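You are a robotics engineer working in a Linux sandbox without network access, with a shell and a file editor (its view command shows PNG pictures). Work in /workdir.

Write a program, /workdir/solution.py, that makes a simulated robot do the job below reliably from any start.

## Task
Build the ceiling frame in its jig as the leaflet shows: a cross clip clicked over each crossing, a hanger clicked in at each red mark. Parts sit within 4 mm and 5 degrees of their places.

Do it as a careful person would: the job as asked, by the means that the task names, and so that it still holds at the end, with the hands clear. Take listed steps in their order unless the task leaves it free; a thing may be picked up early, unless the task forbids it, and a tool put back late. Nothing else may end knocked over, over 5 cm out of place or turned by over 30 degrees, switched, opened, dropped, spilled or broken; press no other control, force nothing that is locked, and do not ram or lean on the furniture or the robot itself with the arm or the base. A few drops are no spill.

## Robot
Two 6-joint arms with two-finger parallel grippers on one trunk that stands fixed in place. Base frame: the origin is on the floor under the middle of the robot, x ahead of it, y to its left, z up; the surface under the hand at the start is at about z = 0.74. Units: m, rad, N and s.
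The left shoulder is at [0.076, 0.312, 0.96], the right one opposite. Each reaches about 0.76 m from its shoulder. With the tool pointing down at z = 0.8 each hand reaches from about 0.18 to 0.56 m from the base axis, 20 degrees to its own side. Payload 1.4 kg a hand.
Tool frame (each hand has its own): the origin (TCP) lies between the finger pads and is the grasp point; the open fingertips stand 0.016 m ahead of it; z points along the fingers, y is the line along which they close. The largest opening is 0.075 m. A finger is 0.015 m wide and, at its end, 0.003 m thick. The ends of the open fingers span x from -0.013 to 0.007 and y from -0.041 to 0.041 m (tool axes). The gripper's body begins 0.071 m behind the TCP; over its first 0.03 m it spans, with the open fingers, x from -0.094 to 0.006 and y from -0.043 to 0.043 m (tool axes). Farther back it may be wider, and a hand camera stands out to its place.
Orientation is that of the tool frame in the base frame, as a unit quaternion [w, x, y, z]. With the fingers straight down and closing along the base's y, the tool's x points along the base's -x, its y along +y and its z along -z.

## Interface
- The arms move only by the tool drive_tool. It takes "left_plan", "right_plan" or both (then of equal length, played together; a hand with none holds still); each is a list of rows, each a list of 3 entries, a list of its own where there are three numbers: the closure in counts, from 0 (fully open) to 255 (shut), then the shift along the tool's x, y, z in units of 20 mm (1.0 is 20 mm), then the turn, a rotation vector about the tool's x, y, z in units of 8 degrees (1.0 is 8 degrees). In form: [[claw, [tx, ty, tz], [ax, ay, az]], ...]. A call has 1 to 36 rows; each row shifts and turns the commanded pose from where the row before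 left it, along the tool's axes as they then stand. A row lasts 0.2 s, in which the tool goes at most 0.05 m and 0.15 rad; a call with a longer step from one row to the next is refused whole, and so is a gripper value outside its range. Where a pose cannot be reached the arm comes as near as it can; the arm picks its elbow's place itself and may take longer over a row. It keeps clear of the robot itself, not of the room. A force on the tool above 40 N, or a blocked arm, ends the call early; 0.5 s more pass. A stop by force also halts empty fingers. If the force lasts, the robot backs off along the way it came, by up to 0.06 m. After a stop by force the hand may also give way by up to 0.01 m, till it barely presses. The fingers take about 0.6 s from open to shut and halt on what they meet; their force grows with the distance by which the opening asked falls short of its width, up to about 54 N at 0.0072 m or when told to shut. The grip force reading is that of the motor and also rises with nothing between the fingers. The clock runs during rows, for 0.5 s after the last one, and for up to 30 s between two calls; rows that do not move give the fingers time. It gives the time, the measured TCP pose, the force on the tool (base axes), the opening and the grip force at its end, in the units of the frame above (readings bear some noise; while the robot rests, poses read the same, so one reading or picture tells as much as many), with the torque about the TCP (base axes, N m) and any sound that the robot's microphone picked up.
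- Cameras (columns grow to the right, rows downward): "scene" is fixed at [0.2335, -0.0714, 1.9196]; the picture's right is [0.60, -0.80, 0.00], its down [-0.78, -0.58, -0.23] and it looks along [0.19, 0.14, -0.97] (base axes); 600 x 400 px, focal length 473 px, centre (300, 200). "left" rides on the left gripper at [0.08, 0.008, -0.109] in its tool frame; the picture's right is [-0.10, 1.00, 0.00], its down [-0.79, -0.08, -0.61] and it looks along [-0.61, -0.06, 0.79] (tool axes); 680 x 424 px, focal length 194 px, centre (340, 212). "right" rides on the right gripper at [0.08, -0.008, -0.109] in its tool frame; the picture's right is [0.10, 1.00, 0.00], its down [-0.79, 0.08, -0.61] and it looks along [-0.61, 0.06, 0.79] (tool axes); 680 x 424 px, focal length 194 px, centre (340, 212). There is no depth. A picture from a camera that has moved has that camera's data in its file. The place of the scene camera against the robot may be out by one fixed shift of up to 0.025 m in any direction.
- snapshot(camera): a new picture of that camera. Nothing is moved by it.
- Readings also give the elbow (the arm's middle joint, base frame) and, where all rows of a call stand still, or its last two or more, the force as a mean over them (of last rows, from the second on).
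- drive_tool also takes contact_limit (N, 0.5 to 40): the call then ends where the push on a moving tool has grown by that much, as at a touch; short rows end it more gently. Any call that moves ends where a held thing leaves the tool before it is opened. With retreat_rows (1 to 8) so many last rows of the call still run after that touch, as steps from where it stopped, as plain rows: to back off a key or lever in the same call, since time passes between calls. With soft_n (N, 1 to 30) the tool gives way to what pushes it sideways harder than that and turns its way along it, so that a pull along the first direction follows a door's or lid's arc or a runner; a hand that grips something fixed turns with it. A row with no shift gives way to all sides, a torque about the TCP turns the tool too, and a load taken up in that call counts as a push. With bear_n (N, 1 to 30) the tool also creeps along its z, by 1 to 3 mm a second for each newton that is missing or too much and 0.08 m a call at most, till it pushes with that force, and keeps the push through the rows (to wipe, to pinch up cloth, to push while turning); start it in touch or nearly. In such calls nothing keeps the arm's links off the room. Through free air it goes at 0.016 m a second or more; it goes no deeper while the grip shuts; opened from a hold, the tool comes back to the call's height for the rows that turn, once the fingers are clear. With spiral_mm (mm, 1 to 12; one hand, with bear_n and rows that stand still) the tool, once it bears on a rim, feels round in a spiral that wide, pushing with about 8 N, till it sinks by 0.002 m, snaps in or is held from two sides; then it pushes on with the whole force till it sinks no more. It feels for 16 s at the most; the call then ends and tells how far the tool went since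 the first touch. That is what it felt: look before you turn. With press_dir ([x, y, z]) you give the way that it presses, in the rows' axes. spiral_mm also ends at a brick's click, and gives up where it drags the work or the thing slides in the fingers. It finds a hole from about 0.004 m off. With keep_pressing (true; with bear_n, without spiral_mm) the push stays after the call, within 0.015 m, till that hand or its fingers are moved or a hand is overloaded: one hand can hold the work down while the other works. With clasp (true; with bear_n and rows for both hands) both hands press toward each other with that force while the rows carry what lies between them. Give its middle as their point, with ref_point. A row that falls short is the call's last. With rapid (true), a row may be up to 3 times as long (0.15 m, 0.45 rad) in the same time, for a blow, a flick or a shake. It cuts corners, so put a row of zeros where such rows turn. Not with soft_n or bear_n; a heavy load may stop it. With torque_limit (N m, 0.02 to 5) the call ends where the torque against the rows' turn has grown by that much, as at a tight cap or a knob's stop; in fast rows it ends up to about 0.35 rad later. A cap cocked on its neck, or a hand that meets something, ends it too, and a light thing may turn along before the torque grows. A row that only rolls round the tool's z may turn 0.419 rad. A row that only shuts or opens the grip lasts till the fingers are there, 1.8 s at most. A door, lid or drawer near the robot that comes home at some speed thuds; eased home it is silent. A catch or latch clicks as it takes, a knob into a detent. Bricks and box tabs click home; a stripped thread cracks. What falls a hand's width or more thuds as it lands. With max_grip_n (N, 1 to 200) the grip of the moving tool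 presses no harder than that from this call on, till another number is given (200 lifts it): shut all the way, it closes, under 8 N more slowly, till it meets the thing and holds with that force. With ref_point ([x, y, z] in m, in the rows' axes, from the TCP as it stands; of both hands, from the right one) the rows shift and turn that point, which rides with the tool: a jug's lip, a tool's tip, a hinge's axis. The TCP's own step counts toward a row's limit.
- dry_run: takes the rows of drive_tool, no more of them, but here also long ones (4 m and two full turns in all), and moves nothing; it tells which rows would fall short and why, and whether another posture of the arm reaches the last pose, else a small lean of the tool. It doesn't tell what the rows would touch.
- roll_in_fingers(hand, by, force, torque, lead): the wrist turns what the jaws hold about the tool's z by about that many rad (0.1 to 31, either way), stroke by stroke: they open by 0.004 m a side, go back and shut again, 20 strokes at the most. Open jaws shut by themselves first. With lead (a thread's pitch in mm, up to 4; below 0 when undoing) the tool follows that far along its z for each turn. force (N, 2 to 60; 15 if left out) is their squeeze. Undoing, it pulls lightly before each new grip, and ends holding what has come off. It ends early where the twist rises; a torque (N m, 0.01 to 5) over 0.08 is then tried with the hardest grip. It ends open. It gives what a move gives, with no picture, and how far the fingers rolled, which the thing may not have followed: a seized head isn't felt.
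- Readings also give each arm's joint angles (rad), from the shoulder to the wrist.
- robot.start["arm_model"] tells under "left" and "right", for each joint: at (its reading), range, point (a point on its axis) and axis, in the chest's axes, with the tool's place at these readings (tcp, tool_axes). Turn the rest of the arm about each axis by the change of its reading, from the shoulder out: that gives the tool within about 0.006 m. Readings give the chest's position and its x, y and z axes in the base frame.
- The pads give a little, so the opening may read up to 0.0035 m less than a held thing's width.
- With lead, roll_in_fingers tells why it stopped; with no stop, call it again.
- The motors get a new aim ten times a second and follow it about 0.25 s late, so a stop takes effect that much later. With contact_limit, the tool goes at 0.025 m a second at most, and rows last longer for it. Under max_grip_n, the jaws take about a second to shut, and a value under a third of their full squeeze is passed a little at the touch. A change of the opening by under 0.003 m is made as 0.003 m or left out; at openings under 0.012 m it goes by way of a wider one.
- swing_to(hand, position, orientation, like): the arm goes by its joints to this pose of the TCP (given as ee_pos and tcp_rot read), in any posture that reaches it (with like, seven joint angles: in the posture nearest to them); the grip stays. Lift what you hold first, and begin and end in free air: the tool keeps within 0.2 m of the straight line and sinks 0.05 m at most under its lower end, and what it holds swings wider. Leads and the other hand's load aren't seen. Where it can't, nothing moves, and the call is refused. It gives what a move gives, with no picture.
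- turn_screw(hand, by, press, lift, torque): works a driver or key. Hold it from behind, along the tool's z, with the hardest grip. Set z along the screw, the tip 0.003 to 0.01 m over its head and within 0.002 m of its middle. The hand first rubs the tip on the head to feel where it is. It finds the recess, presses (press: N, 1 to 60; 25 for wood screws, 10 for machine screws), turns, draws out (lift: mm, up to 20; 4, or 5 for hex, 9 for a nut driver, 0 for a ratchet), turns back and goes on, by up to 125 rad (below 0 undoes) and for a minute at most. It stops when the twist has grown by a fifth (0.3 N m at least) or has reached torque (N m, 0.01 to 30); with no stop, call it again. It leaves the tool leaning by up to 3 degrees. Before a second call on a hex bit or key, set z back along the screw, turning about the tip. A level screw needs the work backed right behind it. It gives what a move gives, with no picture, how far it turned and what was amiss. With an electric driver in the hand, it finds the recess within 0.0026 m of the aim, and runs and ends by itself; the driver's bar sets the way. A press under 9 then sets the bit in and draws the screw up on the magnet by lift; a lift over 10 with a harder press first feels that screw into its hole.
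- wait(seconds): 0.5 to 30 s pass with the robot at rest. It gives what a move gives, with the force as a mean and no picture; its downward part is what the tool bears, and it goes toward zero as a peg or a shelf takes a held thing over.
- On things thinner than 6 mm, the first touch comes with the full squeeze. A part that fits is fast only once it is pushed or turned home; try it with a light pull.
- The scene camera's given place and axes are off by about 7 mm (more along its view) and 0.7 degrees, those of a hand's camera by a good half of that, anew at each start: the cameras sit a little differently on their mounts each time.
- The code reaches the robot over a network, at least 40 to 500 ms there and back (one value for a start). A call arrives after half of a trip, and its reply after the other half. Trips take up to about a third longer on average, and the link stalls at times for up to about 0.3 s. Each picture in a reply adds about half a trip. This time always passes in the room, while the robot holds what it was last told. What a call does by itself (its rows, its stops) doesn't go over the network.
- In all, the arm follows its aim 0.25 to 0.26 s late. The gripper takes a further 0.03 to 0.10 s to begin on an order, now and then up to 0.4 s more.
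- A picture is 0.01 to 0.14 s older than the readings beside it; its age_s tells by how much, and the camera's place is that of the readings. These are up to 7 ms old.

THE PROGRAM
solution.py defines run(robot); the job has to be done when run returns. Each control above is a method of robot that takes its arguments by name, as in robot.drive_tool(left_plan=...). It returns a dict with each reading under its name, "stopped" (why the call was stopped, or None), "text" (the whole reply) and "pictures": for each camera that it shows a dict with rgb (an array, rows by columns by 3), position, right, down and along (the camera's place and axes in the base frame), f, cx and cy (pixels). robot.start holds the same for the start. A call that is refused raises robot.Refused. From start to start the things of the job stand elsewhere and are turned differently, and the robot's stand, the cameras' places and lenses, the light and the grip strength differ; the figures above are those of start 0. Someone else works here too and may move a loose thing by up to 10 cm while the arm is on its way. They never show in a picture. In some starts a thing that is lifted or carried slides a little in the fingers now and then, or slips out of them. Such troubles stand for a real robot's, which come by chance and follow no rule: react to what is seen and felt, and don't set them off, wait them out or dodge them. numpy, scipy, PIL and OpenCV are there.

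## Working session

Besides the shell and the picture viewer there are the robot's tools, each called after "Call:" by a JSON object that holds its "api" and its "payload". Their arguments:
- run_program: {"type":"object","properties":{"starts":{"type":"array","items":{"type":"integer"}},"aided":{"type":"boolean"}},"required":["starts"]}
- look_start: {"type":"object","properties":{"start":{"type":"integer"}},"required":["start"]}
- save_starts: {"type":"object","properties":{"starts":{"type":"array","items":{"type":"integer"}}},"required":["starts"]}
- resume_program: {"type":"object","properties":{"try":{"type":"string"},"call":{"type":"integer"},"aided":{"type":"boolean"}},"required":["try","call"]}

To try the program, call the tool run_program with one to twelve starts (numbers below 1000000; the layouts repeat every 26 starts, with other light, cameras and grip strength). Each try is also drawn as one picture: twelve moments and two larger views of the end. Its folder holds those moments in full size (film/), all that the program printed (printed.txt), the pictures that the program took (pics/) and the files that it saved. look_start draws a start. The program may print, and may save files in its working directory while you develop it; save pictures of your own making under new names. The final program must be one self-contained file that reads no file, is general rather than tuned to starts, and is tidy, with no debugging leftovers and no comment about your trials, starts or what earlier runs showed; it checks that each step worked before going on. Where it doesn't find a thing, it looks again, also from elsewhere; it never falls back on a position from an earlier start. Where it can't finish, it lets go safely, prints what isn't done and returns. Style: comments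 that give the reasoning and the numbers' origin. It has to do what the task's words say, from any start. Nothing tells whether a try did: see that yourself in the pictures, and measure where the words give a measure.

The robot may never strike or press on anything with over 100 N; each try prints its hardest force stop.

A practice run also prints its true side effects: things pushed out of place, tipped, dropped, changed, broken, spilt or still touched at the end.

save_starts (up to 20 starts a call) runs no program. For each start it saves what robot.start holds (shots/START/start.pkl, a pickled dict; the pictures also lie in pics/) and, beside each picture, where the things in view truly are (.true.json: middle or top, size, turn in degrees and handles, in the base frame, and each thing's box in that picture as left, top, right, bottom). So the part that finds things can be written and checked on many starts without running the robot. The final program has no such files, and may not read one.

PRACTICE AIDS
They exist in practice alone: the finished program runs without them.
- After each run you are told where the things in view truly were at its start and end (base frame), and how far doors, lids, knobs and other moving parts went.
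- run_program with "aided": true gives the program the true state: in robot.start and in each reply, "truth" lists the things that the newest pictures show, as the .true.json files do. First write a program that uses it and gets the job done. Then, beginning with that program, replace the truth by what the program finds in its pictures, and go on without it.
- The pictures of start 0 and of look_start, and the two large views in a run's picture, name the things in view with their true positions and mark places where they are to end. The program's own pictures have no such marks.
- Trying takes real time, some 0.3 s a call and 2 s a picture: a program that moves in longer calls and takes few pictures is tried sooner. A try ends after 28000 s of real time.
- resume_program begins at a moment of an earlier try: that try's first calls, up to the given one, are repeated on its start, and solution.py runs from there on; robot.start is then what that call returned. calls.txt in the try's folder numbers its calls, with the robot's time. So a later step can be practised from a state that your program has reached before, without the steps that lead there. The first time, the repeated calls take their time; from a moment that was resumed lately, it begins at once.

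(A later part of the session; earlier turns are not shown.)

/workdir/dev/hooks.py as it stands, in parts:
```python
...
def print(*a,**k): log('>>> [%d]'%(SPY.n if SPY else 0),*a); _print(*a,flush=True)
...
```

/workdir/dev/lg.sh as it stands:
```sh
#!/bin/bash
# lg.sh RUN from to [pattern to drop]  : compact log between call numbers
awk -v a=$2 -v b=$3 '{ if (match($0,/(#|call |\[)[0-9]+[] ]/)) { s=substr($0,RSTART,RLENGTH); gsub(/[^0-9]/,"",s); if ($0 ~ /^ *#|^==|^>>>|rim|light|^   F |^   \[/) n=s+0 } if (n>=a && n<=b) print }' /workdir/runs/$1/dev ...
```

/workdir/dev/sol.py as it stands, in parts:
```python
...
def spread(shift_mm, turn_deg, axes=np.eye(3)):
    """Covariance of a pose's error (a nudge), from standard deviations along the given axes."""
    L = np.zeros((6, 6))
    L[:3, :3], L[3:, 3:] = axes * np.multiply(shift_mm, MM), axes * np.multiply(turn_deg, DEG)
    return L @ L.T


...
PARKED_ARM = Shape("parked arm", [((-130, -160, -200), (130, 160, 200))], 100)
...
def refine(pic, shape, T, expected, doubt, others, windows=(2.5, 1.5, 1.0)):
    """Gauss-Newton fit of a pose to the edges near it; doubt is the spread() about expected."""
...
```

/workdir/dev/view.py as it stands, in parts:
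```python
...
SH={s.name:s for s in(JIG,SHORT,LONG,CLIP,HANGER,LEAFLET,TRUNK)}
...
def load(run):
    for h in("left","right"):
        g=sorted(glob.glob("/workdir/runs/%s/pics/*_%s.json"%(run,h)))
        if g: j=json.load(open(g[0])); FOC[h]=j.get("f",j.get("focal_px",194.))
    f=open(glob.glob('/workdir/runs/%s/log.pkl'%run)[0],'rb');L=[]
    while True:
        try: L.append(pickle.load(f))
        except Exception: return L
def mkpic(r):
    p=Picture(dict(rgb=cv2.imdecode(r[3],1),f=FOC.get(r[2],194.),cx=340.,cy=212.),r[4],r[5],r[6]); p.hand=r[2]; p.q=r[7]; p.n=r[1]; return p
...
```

```bash
cd /workdir/dev; export OMP_NUM_THREADS=1 OPENBLAS_NUM_THREADS=1; timeout 560 python t_plan.py > /tmp/plan.txt 2>&1; cut -c1-260 /tmp/plan.txt; cat /tmp/det017.txt
```

```text
import 1.2 [276, 272, 465, 1787]
0 [0.44 0.12] 15 34s 27 sL0>0 sL7>7 sL7>7 lR14>14 lR37>37 cL22>22 cL30*~30 cL0>0 cL37*~37 cL0>0 cL37*~37 cL0>0 cR59*~59 cR22>22 RAKEr40:[ 0.64 -0.01][-0.03 -0.16] cR30*~30 cL14>14 hR50~45 hL7>7 hR43~52 hL14>14 hR36~59 hR7>7 RAKEr29:[ 0.68 -0.29][-0.16  0.  ] h
1 [0.44 0.08] 15 29s 25 sL0>0 sL7>7 sL7>7 lR7>7 lR30>30 cL30>30 cL30>30 cL37*~37 cL0>0 cR52*~52 cR14>14 cR45~45 cL22>22 RAKEl40:[0.67 0.04][-0.05  0.13] cL30*~30 cL0>0 hR36~59 hL0>0 hR43~52 hR22>22 hR50~45 hR0>0 hR1_1 hR35~59 hR22>22
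2 [0.44 0.12] 15 23s 25 sL0>0 sL7>7 sL7>7 lR14>14 lL22>22 cL30*~30 cL0>0 cL37*~37 cL0>0 cL37>37 cL37*~37 cL0>0 cR52~52 cL7>7 cR59*~59 cR22>22 hR50~45 hL7>7 hR36~59 hL14>14 hR54*~45 hR7>7 hR1_1 hL36~59 hL0>0
3 [0.34 0.08] 15 21s 19 sL0>0 sL7>7 sL7>7 lR0>0 lR14>14 cL0>0 cL0>0 cL22>22 cR7>7 cR22>22 cL30>30 hR50~45 hR7>7 hR50~45 hL7>7 hR28~67 hR0>0 hR40*~59 hR7>7
4 [0.39 0.03] 15 33s 26 sL0>0 sL7>7 sL7>7 lR0>0 lR14>14 cL14>14 cR22>22 cL30*~30 cL0>0 cR22*~22 cR0>0 cL30*~30 cL0>0 cL37*~37 cL7>7 hR20~75 hR7>7 hR1_1 hL50~45 hL0>0 hR1_1 hL43~52 hL0>0 hR1_1 hR35~59 hR0>0
5 [0.44 0.03] 15 31s 26 sL0>0 sL7>7 sL14>14 lR0>0 lR22>22 cR30>30 cL30*~30 cL0>0 cL30*~30 cL0>0 cL37*~37 cL0>0 cR37*~37 cR7>7 RAKEr40:[ 0.68 -0.11][-0.1  -0.12] cR22>22 hR50~45 hR14>14 hR1_1 hR36~59 hL7>7 hR36~59 hR0>0 hR9_8 hR35~59 hL0>0
6 [0.44 0.12] 15 28s 24 sL0>0 sL7>7 RAKEl40:[0.6  0.62][-0.14 -0.08] sL7>7 lR14>14 lR37>37 cL22>22 cR30>30 cL37>37 cL37>37 cL37*~37 cL0>0 RAKEr40:[ 0.67 -0.02][-0.1  -0.12] cR22*~22 cL14>14 hR50~45 hL7>7 hR36~59 hL14>14 hR36~59 hR7>7 hR1_1 hL36~59 hL0>0
7 [0.39 0.18] 15 20s 21 sL0>0 sL7>7 sL7>7 lL14>14 lL22>22 cL7>7 cL22>22 cL14>14 cL30>30 cL30>30 cR37~37 cL0>0 hR36~59 hL0>0 hR36~59 hL0>0 hR36~59 hL7>7 hR16_16 hL36~59 hL0>0
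8 [0.44 0.12] 15 20s 23 sL0>0 sL7>7 sL7>7 lR14>14 lR37>37 cL30>30 cL30>30 cL37*~37 cL0>0 cR45~45 cL14>14 cL45*~45 cL0>0 cL45*~45 cL22>22 hR0~0 hL7>7 hR36~59 hL14>14 hR28~67 hR7>7 hR40*~59 hL14>14
9 [0.34 0.08] 15 25s 21 sL0>0 sL7>7 sL7>7 lR0>0 lR14>14 cL0>0 cL7>7 cL7>7 cL22>22 cL30>30 cR22*~22 cL22>22 hR43~52 hR7>7 hR36~59 hL0>0 hR36~59 hR0>0 hR9_8 hR35~59 hR7>7
10 [0.44 0.12] 15 26s 27 sL0>0 sL7>7 sL7>7 lR14>14 lR37>37 cL30>30 cL30*~30 cL0>0 cL30*~30 cL0>0 cL37*~37 cL0>0 cR52*~52 cR22>22 RAKEr70:[ 0.78 -0.1 ][-0.15 -0.05] cR37~37 cL14>14 hR37~37 hL14>14 hR50~45 hL14>14 hR1_1 hR50~45 hR7>7 hR6_5 hL43~52 hL0>0
11 [0.44 0.03] 15 34s 26 sL0>0 sL7>7 sL14>14 lR0>0 lR22>22 cL30>30 cR30*~30 cR0>0 cL37*~37 cL0>0 cL52*~52 cL0>0 RAKEr29:[ 0.67 -0.11][-0.08 -0.14] cR14>14 RAKEl40:[0.67 0.01][-0.05  0.15] cL30>30 hR50~45 hR14>14 hR43~52 hR0~0 hL14>14 hR28~67 hR0>0 hR46_46 hR35
12 [0.39 0.03] 15 25s 21 sL0>0 sL7>7 sL7>7 lR0>0 lR14>14 cL22>22 cL22>22 cL14>14 cR30>30 cR30*~30 cR14>14 cR30*~30 cL30>30 hR36~59 hL0>0 hR36~59 hR7>7 hR28~67 hR0>0 hR40*~59 hR7>7
13 [ 0.39 -0.03] 15 19s 22 sL0>0 sL7>7 sL30>30 lR0>0 lR7>7 cL14>14 cL30>30 cR22*~22 cR7>7 cR30*~30 cR0>0 cR30*~30 cR7>7 cL37>37 hR0>0 hR50~45 hR14>14 hR54*~45 hR0>0 hR1_1 hR50~45 hR0>0
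14 [0.39 0.03] 15 22s 23 sL0>0 sL7>7 sL7>7 lR0>0 lR14>14 cL14>14 cR22>22 cL22*~22 cL0>0 cL30>30 cR37>37 cR37*~37 cR14>14 hR36~59 hL0>0 hR36~59 hR7>7 hR1_1 hR50~45 hR0>0 hR16_16 hR35~59 hR7>7
15 [0.34 0.03] 15 20s 20 sL0>0 sL7>7 sL7>7 lR0>0 lR7>7 cL7>7 cL7>7 cL7>7 cR7>7 cR22>22 cR30>30 hR50~45 hR0>0 hR36~59 hL0>0 hR36~59 hR0>0 hR16_16 hR50~45 hR0>0
16 [0.44 0.12] 15 21s 23 sL0>0 sL7>7 sL7>7 lR14>14 lR37>37 cL30>30 cL30*~30 cL0>0 cL37>37 cL45*~45 cL0>0 cR45*~45 cL14>14 cR59*~59 cR22>22 hR50~45 hL7>7 hR43~52 hL14>14 hR50~45 hL0>0 hR43~52 hL0>0
17 [0.39 0.18] 15 22s 23 sL0>0 sL7>7 sL7>7 lL14>14 lL30>30 cL14>14 cL14>14 cL22*~22 cL0>0 cL37>37 cL37*~37 cL0>0 cR45~45 cL0>0 hR50~45 hL0>0 hR43~52 hL0>0 hR43~52 hL7>7 hR1_1 hL36~59 hL0>0
18 [0.34 0.08] 15 19s 20 sL0>0 sL7>7 sL7>7 lR0>0 lR14>14 cL7>7 cR14>14 cL14>14 cR30>30 cL30*~30 cL0>0 cL30*~30 cL0>0 hR7>7 hR36~59 hL7>7 hR50~45 hR0>0 hR36~59 hR7>7
19 [0.39 0.08] 15 18s 22 sL0>0 sL7>7 sL7>7 lR0>0 lR22>22 cL14>14 cL14>14 cL30>30 cL30>30 cR30*~30 cR0>0 cL45~45 cL0>0 hR30~30 hR14>14 hR36~59 hL0>0 hR43~52 hR0>0 hR9_8 hL36~59 hL0>0
20 [ 0.44 -0.03] 15 24s 26 sL0>0 sL7>7 sL30>30 lR0>0 lR14>14 cL22>22 cL37>37 cR37*~37 cL0>0 cR30*~30 cR0>0 cR37*~37 cL7>7 RAKEl40:[0.63 0.  ][0.   0.16] cL37*~37 cL22>22 hR50~45 hR7>7 hR28~67 hL14>14 hR16_16 hR35~59 hR0>0 hR46_46 hR43~52 hL0>0
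21 [0.44 0.12] 15 24s 26 sL0>0 sL7>7 sL7>7 lR14>14 lR37>37 cL30*~30 cL0>0 cL37*~37 cL0>0 cR45~45 cL7>7 cR45~45 cL7>7 cL37*~37 cL0>0 RAKEl40:[0.67 0.09][-0.05  0.15] cL22>22 hR36~59 hL14>14 hR43~52 hL14>14 hR13~82 hR7>7 hR31_31 hL36~59 hL0>0
22 [0.34 0.08] 15 18s 19 sL0>0 sL7>7 sL7>7 lR0>0 lR7>7 cL0>0 cL7>7 cL14>14 cR7>7 cR22>22 cL22>22 hR7>7 hR28~67 hL0>0 hR28~67 hR0>0 hR9_8 hL36~59 hL0>0
017_start0 22 leaflet [ 0.27  0.04  0.   -0.   -0.    0.08] 0.4s
long channel 5.8s ERR [1, 2] [0.9, 0.84]
short channel 4.4s ERR [0, 1, 1] [0.87, 0.85, 0.84]
clip 2.3s ERR [2, 2, 1, 0, 2, 2] [0.93, 0.93, 0.88, 0.87, 0.86, 0.78]
hanger 11.6s ERR [1, 2, 3, 2] [0.9, 0.88, 0.86, 0.84, 0.68, 0.67, 0.66]
017_start11 22 leaflet [ 0.3  -0.01  0.   -0.    0.    0.03] 0.4s
long channel 6.1s ERR [2, 1] [0.78, 0.77]
short channel 7.6s ERR [1, 2, 2] [0.8, 0.79, 0.74, 0.69, 0.62, 0.58]
clip 2.4s ERR [2, 1, 2, 2, 3, 2] [0.87, 0.82, 0.82, 0.81, 0.81, 0.8]
hanger 12.4s ERR [3, 5, 5, 6] [0.73, 0.73, 0.73, 0.73, 0.71, 0.69, 0.61]
017_start12 22 leaflet [ 0.3  -0.02  0.   -0.   -0.    0.03] 0.4s
long channel 6.3s ERR [2, 3] [0.89, 0.88]
short channel 5.1s ERR [1, 2, 2] [0.88, 0.84, 0.81, 0.53]
clip 2.8s ERR [2, 1, 2, 1, 2, 2] [0.93, 0.91, 0.87, 0.87, 0.87, 0.86]
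hanger 14.7s ERR [166, 4, 4, 5] [0.92, 0.91, 0.89, 0.69, 0.66, 0.66, 0.65]
017_start13 22 leaflet [ 0.27 -0.06  0.   -0.    0.    0.03] 0.4s
long channel 7.3s ERR [1, 4] [0.86, 0.86]
short channel 5.5s ERR [2, 1, 4] [0.92, 0.89, 0.88]
clip 2.8s ERR [1, 1, 1, 2, 1, 3] [0.92, 0.91, 0.91, 0.91, 0.84, 0.81]
hanger 14.5s ERR [2, 3, 133, 4] [0.87, 0.86, 0.84, 0.7, 0.68, 0.67, 0.66]
017_start14 22 leaflet [ 0.29  0.05  0.   -0.    0.   -0.05] 0.4s
long channel 6.3s ERR [1, 1] [0.86, 0.85]
short channel 6.6s ERR [1, 4, 3] [0.87, 0.86, 0.76, 0.57, 0.56, 0.53]
clip 2.6s ERR [1, 2, 1, 2, 1, 3] [0.89, 0.88, 0.88, 0.86, 0.85, 0.84]
hanger 12.3s ERR [1, 1, 2, 1] [0.8, 0.79, 0.78, 0.73, 0.6, 0.59, 0.59]
017_start16 22 leaflet [ 0.3   0.03  0.    0.   -0.   -0.03] 0.4s
long channel 6.1s ERR [1, 1] [0.88, 0.88]
short channel 4.5s ERR [1, 2, 2] [0.86, 0.84, 0.81]
clip 2.4s ERR [2, 2, 2, 2, 2, 2] [0.92, 0.9, 0.9, 0.89, 0.86, 0.77]
hanger 9.5s ERR [1, 0, 2, 1] [0.91, 0.87, 0.86, 0.85]
017_start17 22 leaflet [0.29 0.01 0.   0.   0.   0.03] 0.4s
long channel 6.4s ERR [1, 1] [0.84, 0.8]
short channel 4.5s ERR [1, 1, 2] [0.91, 0.86, 0.81]
clip 2.5s ERR [3, 1, 1, 1, 2, 3] [0.91, 0.9, 0.9, 0.9, 0.81, 0.81]
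hanger 11.3s ERR [3, 4, 3, 2] [0.79, 0.76, 0.74, 0.69, 0.62, 0.54, 0.51]
017_start4 22 leaflet [ 0.29  0.01  0.    0.   -0.   -0.  ] 0.4s
long channel 6.4s ERR [1, 2] [0.88, 0.84]
short channel 4.9s ERR [1, 3, 3] [0.9, 0.88, 0.85]
clip 2.7s ERR [3, 2, 2, 1, 1, 1] [0.93, 0.91, 0.9, 0.9, 0.89, 0.86]
hanger 12.7s ERR [2, 1, 2, 2] [0.84, 0.83, 0.81, 0.77, 0.68, 0.65, 0.63]
017_start8 22 leaflet [ 0.3  -0.02  0.   -0.    0.    0.  ] 0.4s
long channel 11.9s ERR [1, 1] [0.81, 0.75, 0.58, 0.46, 0.38]
short channel 6.1s ERR [0, 2, 1] [0.81, 0.78, 0.67, 0.56, 0.49, 0.47]
clip 4.9s ERR [117, 2, 2, 3, 2, 3] [0.82, 0.81, 0.79, 0.79, 0.76, 0.57, 0.26, 0.26, 0.25]
hanger 11.0s ERR [2, 1, 2, 3] [0.8, 0.78, 0.76, 0.71, 0.64, 0.23, 0.2]
017_start9 22 leaflet [ 0.29 -0.03  0.    0.    0.   -0.03] 0.4s
long channel 7.3s ERR [1, 1] [0.79, 0.78]
short channel 5.0s ERR [1, 2, 2] [0.89, 0.87, 0.87]
clip 4.0s ERR [3, 1, 1, 1, 1, 3] [0.88, 0.87, 0.87, 0.86, 0.8, 0.75, 0.41, 0.26, 0.25]
hanger 11.0s ERR [2, 1, 2, 2] [0.78, 0.74, 0.7, 0.68, 0.66, 0.62, 0.18]
```

```bash
cd /workdir/dev; export OMP_NUM_THREADS=1 OPENBLAS_NUM_THREADS=1; grep -c '!!' /tmp/plan.txt; cat bench.py | head -40; cat mkbench.py; ls -la bench | head; cat view.py
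```

```text
0
from view import *
import sol
ALL=pickle.load(open('/workdir/dev/bench/all.pkl','rb')); _C={}
SH['parked arm']=PARKED_ARM
def getpic(o):
    if o['run'] not in _C: _C.clear(); _C[o['run']]=pickle.load(open('/workdir/dev/bench/%s.pkl'%o['run'],'rb'))
    p=mkpic(_C[o['run']][o['n']]); p.tool=o['tool']; return p
def others(o): return [(SH[a],b) for a,b in o['others']]
def err(o,T):
    sh=SH[o['name']]; c=carry(T,sh.middle[None])[0]-o['centre']
    tilt=math.acos(np.clip(T[2,2],-1,1))/DEG
    yaw=(math.atan2(T[1,0],T[0,0])/DEG-o['yaw']+90)%180-90 if o['tilt']<30 else 0
    return c*1000,yaw,tilt-o['tilt']
def good(o,T,mm=4):
    c,y,t=err(o,T); return norm(c)<mm and abs(y)<4 and abs(t)<5
# collects the fits of held and lying parts, with the truth in the believed frame
from view import *
out=[]
LET={'short channel':'s','long channel':'l','clip':'g','hanger':'c'}
for d in sorted(glob.glob('/workdir/runs/01[5-9]_*')):
    run=d.split('/')[-1]; L=load(run); st=int(run.split('start')[1])
    cks=glob.glob(d+'/ck*.pkl')
    if not cks: continue
    J=pickle.load(open(cks[0],'rb'))['jig']
    calls={r[1]:r for r in L if r[0]=='call'}; pics={r[1]:r for r in L if r[0]=='pic'}
    seated=[t['centre'][:2] for r in calls.values() for t in r[4].get('truth',[]) if t['name'][0]=='s' and abs(t['centre'][2]-.761)<.001]
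    if not seated: print(run,'no truth'); continue
    TJ=true_jig(st); F=J@inv(TJ)
    seen=set(); n=0
    for r in L:
        if r[0]=='fit' and len(r)>11 and r[2] in LET and r[1]<1000 and r[11] in('sight_held','sight_part') and r[1] in pics:
            key=(r[1],r[2],r[11],tuple(r[4][:3,3].round(4)))
            if key in seen: continue
            seen.add(key)
            sh=SH[r[2]]; tr=[t for t in calls[r[1]][4].get('truth',[]) if t['name'][0]==LET[r[2]] and t['name']!='leaflet']
            if not tr: continue
            ref=r[3][:3,3] if r[11]=='sight_held' else carry(r[4],sh.middle[None])[0]
            t=min(tr,key=lambda t:norm(carry(F,np.array([t['centre']]))[0]-ref)+(0 if r[11]!='sight_held' else -2*min(t['centre'][2]-.74,.04)*0))
            if r[11]=='sight_held': t=min(tr,key=lambda t:norm(carry(F,np.array([t['centre']]))[0]-carry(r[4],sh.middle[None])[0]))
            jf=[f for f in L if f[0]=='fit' and f[1]==r[1] and f[2]=='jig']
            out.append(dict(run=run,n=r[1],name=r[2],who=r[11],tool=r[3],expected=r[4],doubt=r[5],others=r[6],result=r[7],score=r[8],centre=carry(F,np.array([t['centre']]))[0],yaw=t['yaw']+rotvec(F[:3,:3])[2]/DEG,tilt=t['tilt'],
                            jig=bool(jf) and jf[0][8]>.65 and jf[0][9]>.15)); n+=1
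    pickle.dump({k:pics[k] for k in {o['n'] for o in out if o['run']==run}},open('/workdir/dev/bench/%s.pkl'%run,'wb'))
    print(run,n,np.round(J[:2,3]-TJ[:2,3],3),round(rotvec(J[:3,:3])[2]/DEG,1),np.round(np.median(seated,0)-TJ[:2,3],3))
pickle.dump(out,open('bench/all.pkl','wb'))
total 645452
drwxr-xr-x 2 agent agent      4096 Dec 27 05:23 .
drwxr-xr-x 9 agent agent      4096 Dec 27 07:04 ..
-rw-r--r-- 1 agent agent  50762108 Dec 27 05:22 015_start15.pkl
-rw-r--r-- 1 agent agent  30640742 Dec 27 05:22 015_start18.pkl
-rw-r--r-- 1 agent agent  15506858 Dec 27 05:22 015_start22.pkl
-rw-r--r-- 1 agent agent  70374013 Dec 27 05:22 016_start1.pkl
-rw-r--r-- 1 agent agent  64494961 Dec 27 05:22 016_start10.pkl
-rw-r--r-- 1 agent agent   4243638 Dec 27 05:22 016_start15.pkl
-rw-r--r-- 1 agent agent  86147759 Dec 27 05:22 016_start2.pkl
# view.py run id[:zoom] ...   overlays of logged fits
from util import *
import glob
SH={s.name:s for s in(JIG,SHORT,LONG,CLIP,HANGER,LEAFLET,TRUNK)}
FOC={}
def load(run):
    for h in("left","right"):
        g=sorted(glob.glob("/workdir/runs/%s/pics/*_%s.json"%(run,h)))
        if g: j=json.load(open(g[0])); FOC[h]=j.get("f",j.get("focal_px",194.))
    f=open(glob.glob('/workdir/runs/%s/log.pkl'%run)[0],'rb');L=[]
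    while True:
        try: L.append(pickle.load(f))
        except Exception: return L
def mkpic(r):
    p=Picture(dict(rgb=cv2.imdecode(r[3],1),f=FOC.get(r[2],194.),cx=340.,cy=212.),r[4],r[5],r[6]); p.hand=r[2]; p.q=r[7]; p.n=r[1]; return p
def render(L,n,scale,crop=None,raw=False):
    pic=mkpic([r for r in L if r[0]=='pic' and r[1]==n][0]); o=cv2.resize(pic.rgb,None,fx=scale,fy=scale,interpolation=cv2.INTER_CUBIC); txt=str(n)
    for r in L:
        if r[0]=='fit' and r[1]==n and r[2] in SH and not raw:
            pic.tool=r[3]; sh=SH[r[2]]; T=r[7]; txt+=' %s %.2f'%(r[2][:4],r[8])
            P,D,*_=visible_edges(pic,sh,T,[(SH[a],b) for a,b in r[6]])
            if len(P)==0: continue
            uv=pic.project(carry(T,P))[0]; q=pic.offsets(carry(T,P),D@T[:3,:3].T,1.0)[2]
            for u,g in zip((uv+.5)*scale-.5,q): cv2.circle(o,(int(u[0]*16),int(u[1]*16)),int(8+2*scale),(0,255,0) if g>.4 else (255,0,0),-1,cv2.LINE_AA,4)
    o=o[::-1,::-1]
    if crop: o=o[int(crop[1]*scale):int(crop[3]*scale),int(crop[0]*scale):int(crop[2]*scale)]
    return label(o,txt)
if __name__=='__main__':
    L=load(sys.argv[1]); tiles=[]; A=sys.argv[2:]; cols=1 if len(A)==1 else 2 if len(A)<=6 else 3; W=1500//cols if cols==1 else 1800//cols
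    for a in A:
        n,*c=a.split(':'); raw=n.endswith('r'); n=int(n.rstrip('r'))
        crop=None if not c else (220,150,460,330) if c[0]=='z' else [int(v) for v in c[0].split(',')]
        tiles.append(render(L,n,W/(crop[2]-crop[0] if crop else 680),crop,raw))
    sheet(tiles,cols)
```

```bash
cd /workdir/dev; export OMP_NUM_THREADS=1 OPENBLAS_NUM_THREADS=1; df -h /workdir | tail -1; du -sh /workdir/runs; cat > t_glare.py <<'E'
from view import *
import sol
for run in sys.argv[1:]:
    L=load(run); pics={r[1]:r for r in L if r[0]=='pic'}; R={}
    F=[r for r in L if r[0]=='fit' and r[2] in('clip','hanger','short channel') and r[11] in('sight_held','sight_part') and r[9]>.1 and r[1] in pics]
    last=None
    for r in F:
        if last is None or last.n!=r[1]: last=mkpic(pics[r[1]])
        p=last; p.tool=r[3]; sh=SH[r[2]]; ot=[(SH.get(a,PARKED_ARM),b) for a,b in r[6]]; out=[]
        for g in (p.rgb.min(2),p.rgb[...,1]):
            p.glare=cv2.erode(cv2.medianBlur(np.ascontiguousarray(g),3),np.ones((3,3)))>243
            out+=[refine(p,sh,r[7],r[7],spread(.3,.3),ot,(1.0,)).score,p.glare.mean()]
        R.setdefault((r[2],r[11]),[]).append(out+[r[1]])
    for k,v in R.items():
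        v=np.array(v); print(run,k,len(v),'old',np.percentile(v[:,0],[2,10,25,50]).round(2),'new',np.percentile(v[:,2],[2,10,25,50]).round(2),'glare share',v[:,1].mean().round(3),v[:,3].mean().round(3),v[:,3].max().round(2))
E
python t_glare.py 017_start8 017_start14 017_start9 017_start12
```

```text
/dev/vda        252G  7.2G   74G   9% /
5.1G	/workdir/runs
017_start8 ('short channel', 'sight_part') 23 old [0.69 0.76 0.79 0.83] new [0.69 0.76 0.79 0.83] glare share 0.001 0.002 0.01
017_start8 ('hanger', 'sight_part') 25 old [0.66 0.73 0.78 0.81] new [0.66 0.73 0.78 0.81] glare share 0.002 0.004 0.02
017_start8 ('clip', 'sight_part') 51 old [0.38 0.57 0.77 0.82] new [0.38 0.69 0.77 0.82] glare share 0.002 0.003 0.05
017_start14 ('short channel', 'sight_part') 29 old [0.78 0.81 0.83 0.87] new [0.78 0.81 0.83 0.87] glare share 0.0 0.001 0.01
017_start14 ('clip', 'sight_part') 27 old [0.69 0.84 0.86 0.87] new [0.69 0.84 0.86 0.87] glare share 0.0 0.002 0.02
017_start14 ('hanger', 'sight_part') 30 old [0.67 0.8  0.82 0.85] new [0.67 0.8  0.82 0.85] glare share 0.0 0.0 0.01
017_start9 ('short channel', 'sight_part') 25 old [0.76 0.8  0.84 0.85] new [0.76 0.8  0.84 0.85] glare share 0.0 0.0 0.01
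017_start9 ('hanger', 'sight_part') 29 old [0.07 0.54 0.72 0.78] new [0.07 0.54 0.72 0.78] glare share 0.0 0.001 0.01
017_start9 ('clip', 'sight_part') 20 old [0.79 0.81 0.82 0.85] new [0.79 0.81 0.82 0.85] glare share 0.0 0.001 0.01
017_start12 ('short channel', 'sight_part') 24 old [0.79 0.85 0.87 0.89] new [0.79 0.85 0.87 0.89] glare share 0.003 0.004 0.02
017_start12 ('clip', 'sight_part') 29 old [0.84 0.85 0.86 0.87] new [0.84 0.85 0.86 0.87] glare share 0.003 0.005 0.02
017_start12 ('hanger', 'sight_part') 31 old [0.38 0.84 0.88 0.91] new [0.38 0.84 0.88 0.91] glare share 0.001 0.002 0.03
```

```bash
cd /workdir/dev; export OMP_NUM_THREADS=1 OPENBLAS_NUM_THREADS=1; sed -i "s/r\[11\] in('sight_held','sight_part')/r[11] in('fit',)/" t_glare.py; python t_glare.py 017_start8 017_start14 017_start9 017_start12; grep -n "Trouble" ../runs/017_start14/dev.txt
```

```text
017_start8 ('short channel', 'fit') 26 old [0.78 0.8  0.8  0.81] new [0.78 0.8  0.8  0.81] glare share 0.001 0.001 0.01
017_start8 ('clip', 'fit') 84 old [0.61 0.73 0.78 0.83] new [0.65 0.73 0.78 0.83] glare share 0.001 0.001 0.02
017_start8 ('hanger', 'fit') 61 old [0.72 0.75 0.79 0.82] new [0.72 0.75 0.79 0.82] glare share 0.002 0.005 0.02
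017_start14 ('short channel', 'fit') 24 old [0.86 0.86 0.87 0.88] new [0.86 0.86 0.87 0.88] glare share 0.0 0.002 0.01
017_start14 ('clip', 'fit') 82 old [0.5  0.79 0.82 0.86] new [0.5  0.79 0.82 0.86] glare share 0.0 0.001 0.02
017_start14 ('hanger', 'fit') 62 old [0.76 0.8  0.84 0.88] new [0.76 0.8  0.84 0.88] glare share 0.0 0.0 0.0
017_start9 ('short channel', 'fit') 25 old [0.86 0.87 0.89 0.9 ] new [0.86 0.87 0.89 0.9 ] glare share 0.0 0.001 0.0
017_start9 ('clip', 'fit') 56 old [0.72 0.76 0.8  0.83] new [0.72 0.76 0.8  0.83] glare share 0.0 0.001 0.01
017_start9 ('hanger', 'fit') 57 old [0.64 0.67 0.76 0.81] new [0.64 0.67 0.76 0.81] glare share 0.0 0.001 0.01
017_start12 ('short channel', 'fit') 32 old [0.83 0.85 0.88 0.9 ] new [0.83 0.85 0.88 0.9 ] glare share 0.001 0.001 0.01
017_start12 ('clip', 'fit') 65 old [0.72 0.81 0.84 0.86] new [0.72 0.81 0.84 0.86] glare share 0.003 0.005 0.03
017_start12 ('hanger', 'fit') 55 old [0.81 0.83 0.87 0.9 ] new [0.81 0.83 0.87 0.9 ] glare share 0.001 0.003 0.03
426:>>> [298] Trouble: the held clip can't be made out
493:>>> [348] Trouble: the hand does not get to its place
```

```bash
cd /workdir; dev/lg.sh 017_start14 283 302 | tail -32; cd dev; python view.py 017_start14 295r:z 298:z
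```

```text
== call 283 t 527 : stepped, seated 9/15
picking clip right [0.607, -0.039, 0.755] lean 38 [0. 0. 21.] 52
 #287 part clip sc 0.89 seen 0.60 odd 1.1 [-0.5 -0. -0.3] [0.2 -0.2 2.1]
 #290 part clip sc 0.86 seen 0.72 odd 1.9 [0.9 0. -1.] [0.1 -0.3 -0.7]
 #294 fit clip sc 0.80 seen 0.72 odd 1.8 [-0.1 -0.7 1.] [-0. -0.7 -1.5]
 #294 fit clip sc 0.81 seen 0.72 odd 1.3 [-0.2 -0.9 1.1] [-0.1 -0.8 -2.]
picked 0.0511 [0.3 -0.2 -3.4 0.8 -0.3 1.5]
== call 294 t 548 : stepped, seated 9/15
to seat [60. -125. 20.] up 1.0 lean 37
 #296 fit clip sc 0.48 seen 0.73 odd 1.3 [0.2 2.8 1.3] [3.7 -1.1 -0.3]
 #296 fit clip sc 0.48 seen 0.73 odd 0.8 [0.2 2.1 1.4] [3.6 -1. -0.6]
 #296 part long  sc 0.76 seen 0.55 odd 1.6 [0.7 -1.3 -0.1] [0.4 -0.2 -0.2]
 #296 part short  sc 0.83 seen 0.23 odd 0.6 [-0.2 -0.3 -0.2] [0.7 0.2 0.1]
 aim [1.4 0.1 4.3 -0.2 -0.1 -0.1] worst 1.4 4.4 seat [-0.8 0.4]
 #298 fit clip sc 0.51 seen 0.73 odd 0.8 [-0. 0.4 0.3] [0.1 -0.3 -0.6]
 #298 fit clip sc 0.51 seen 0.73 odd 0.5 [0. 0.3 0.3] [0.1 -0.5 -0.7]
>>> [298] Trouble: the held clip can't be made out
to stopover [55. -366. 0.] up 1.0 lean 37
 #302 fit clip sc 0.85 seen 0.72 odd 1.2 [3.2 -1.1 -0.7] [-0.2 -1.3 0.5]
 #302 fit clip sc 0.86 seen 0.72 odd 0.7 [3.6 -1.2 -0.8] [-0.2 -1.4 0.8]Traceback (most recent call last):
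  File "/workdir/dev/view.py", line 33, in <module>
    tiles.append(render(L,n,W/(crop[2]-crop[0] if crop else 680),crop,raw))
                 ~~~~~~^^^^^^^^^^^^^^^^^^^^^^^^^^^^^^^^^^^^^^^^^^^^^^^^^^^
  File "/workdir/dev/view.py", line 17, in render
    pic=mkpic([r for r in L if r[0]=='pic' and r[1]==n][0]); o=cv2.resize(pic.rgb,None,fx=scale,fy=scale,interpolation=cv2.INTER_CUBIC); txt=str(n)
              ~~~~~~~~~~~~~~~~~~~~~~~~~~~~~~~~~~~~~~~~~^^^
IndexError: list index out of range
```

View /workdir/v/a.png

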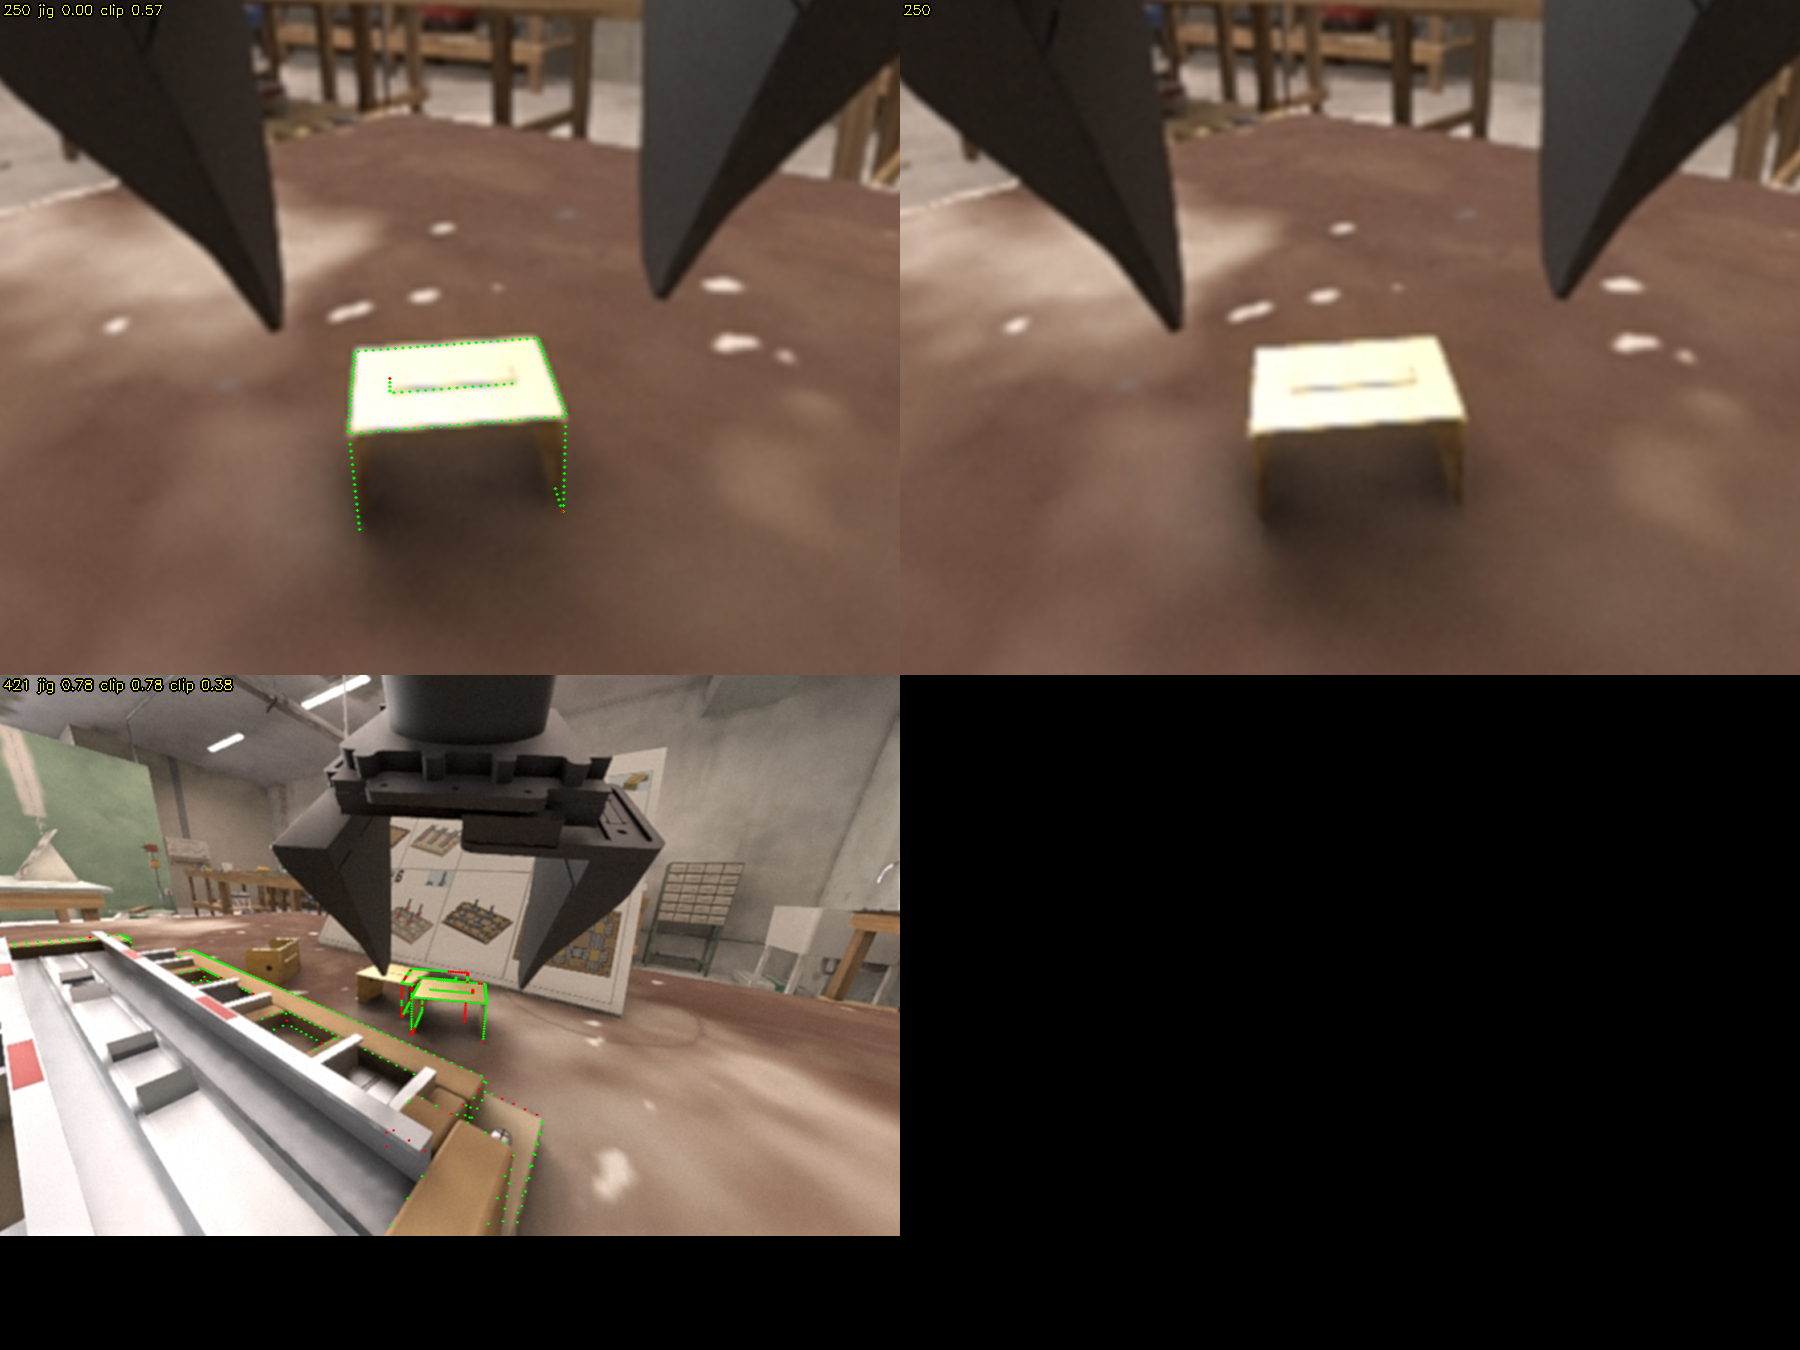

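```bash
cd /workdir/dev; python view.py 017_start14 296r:z 298:z
```

```text
(no output)
```

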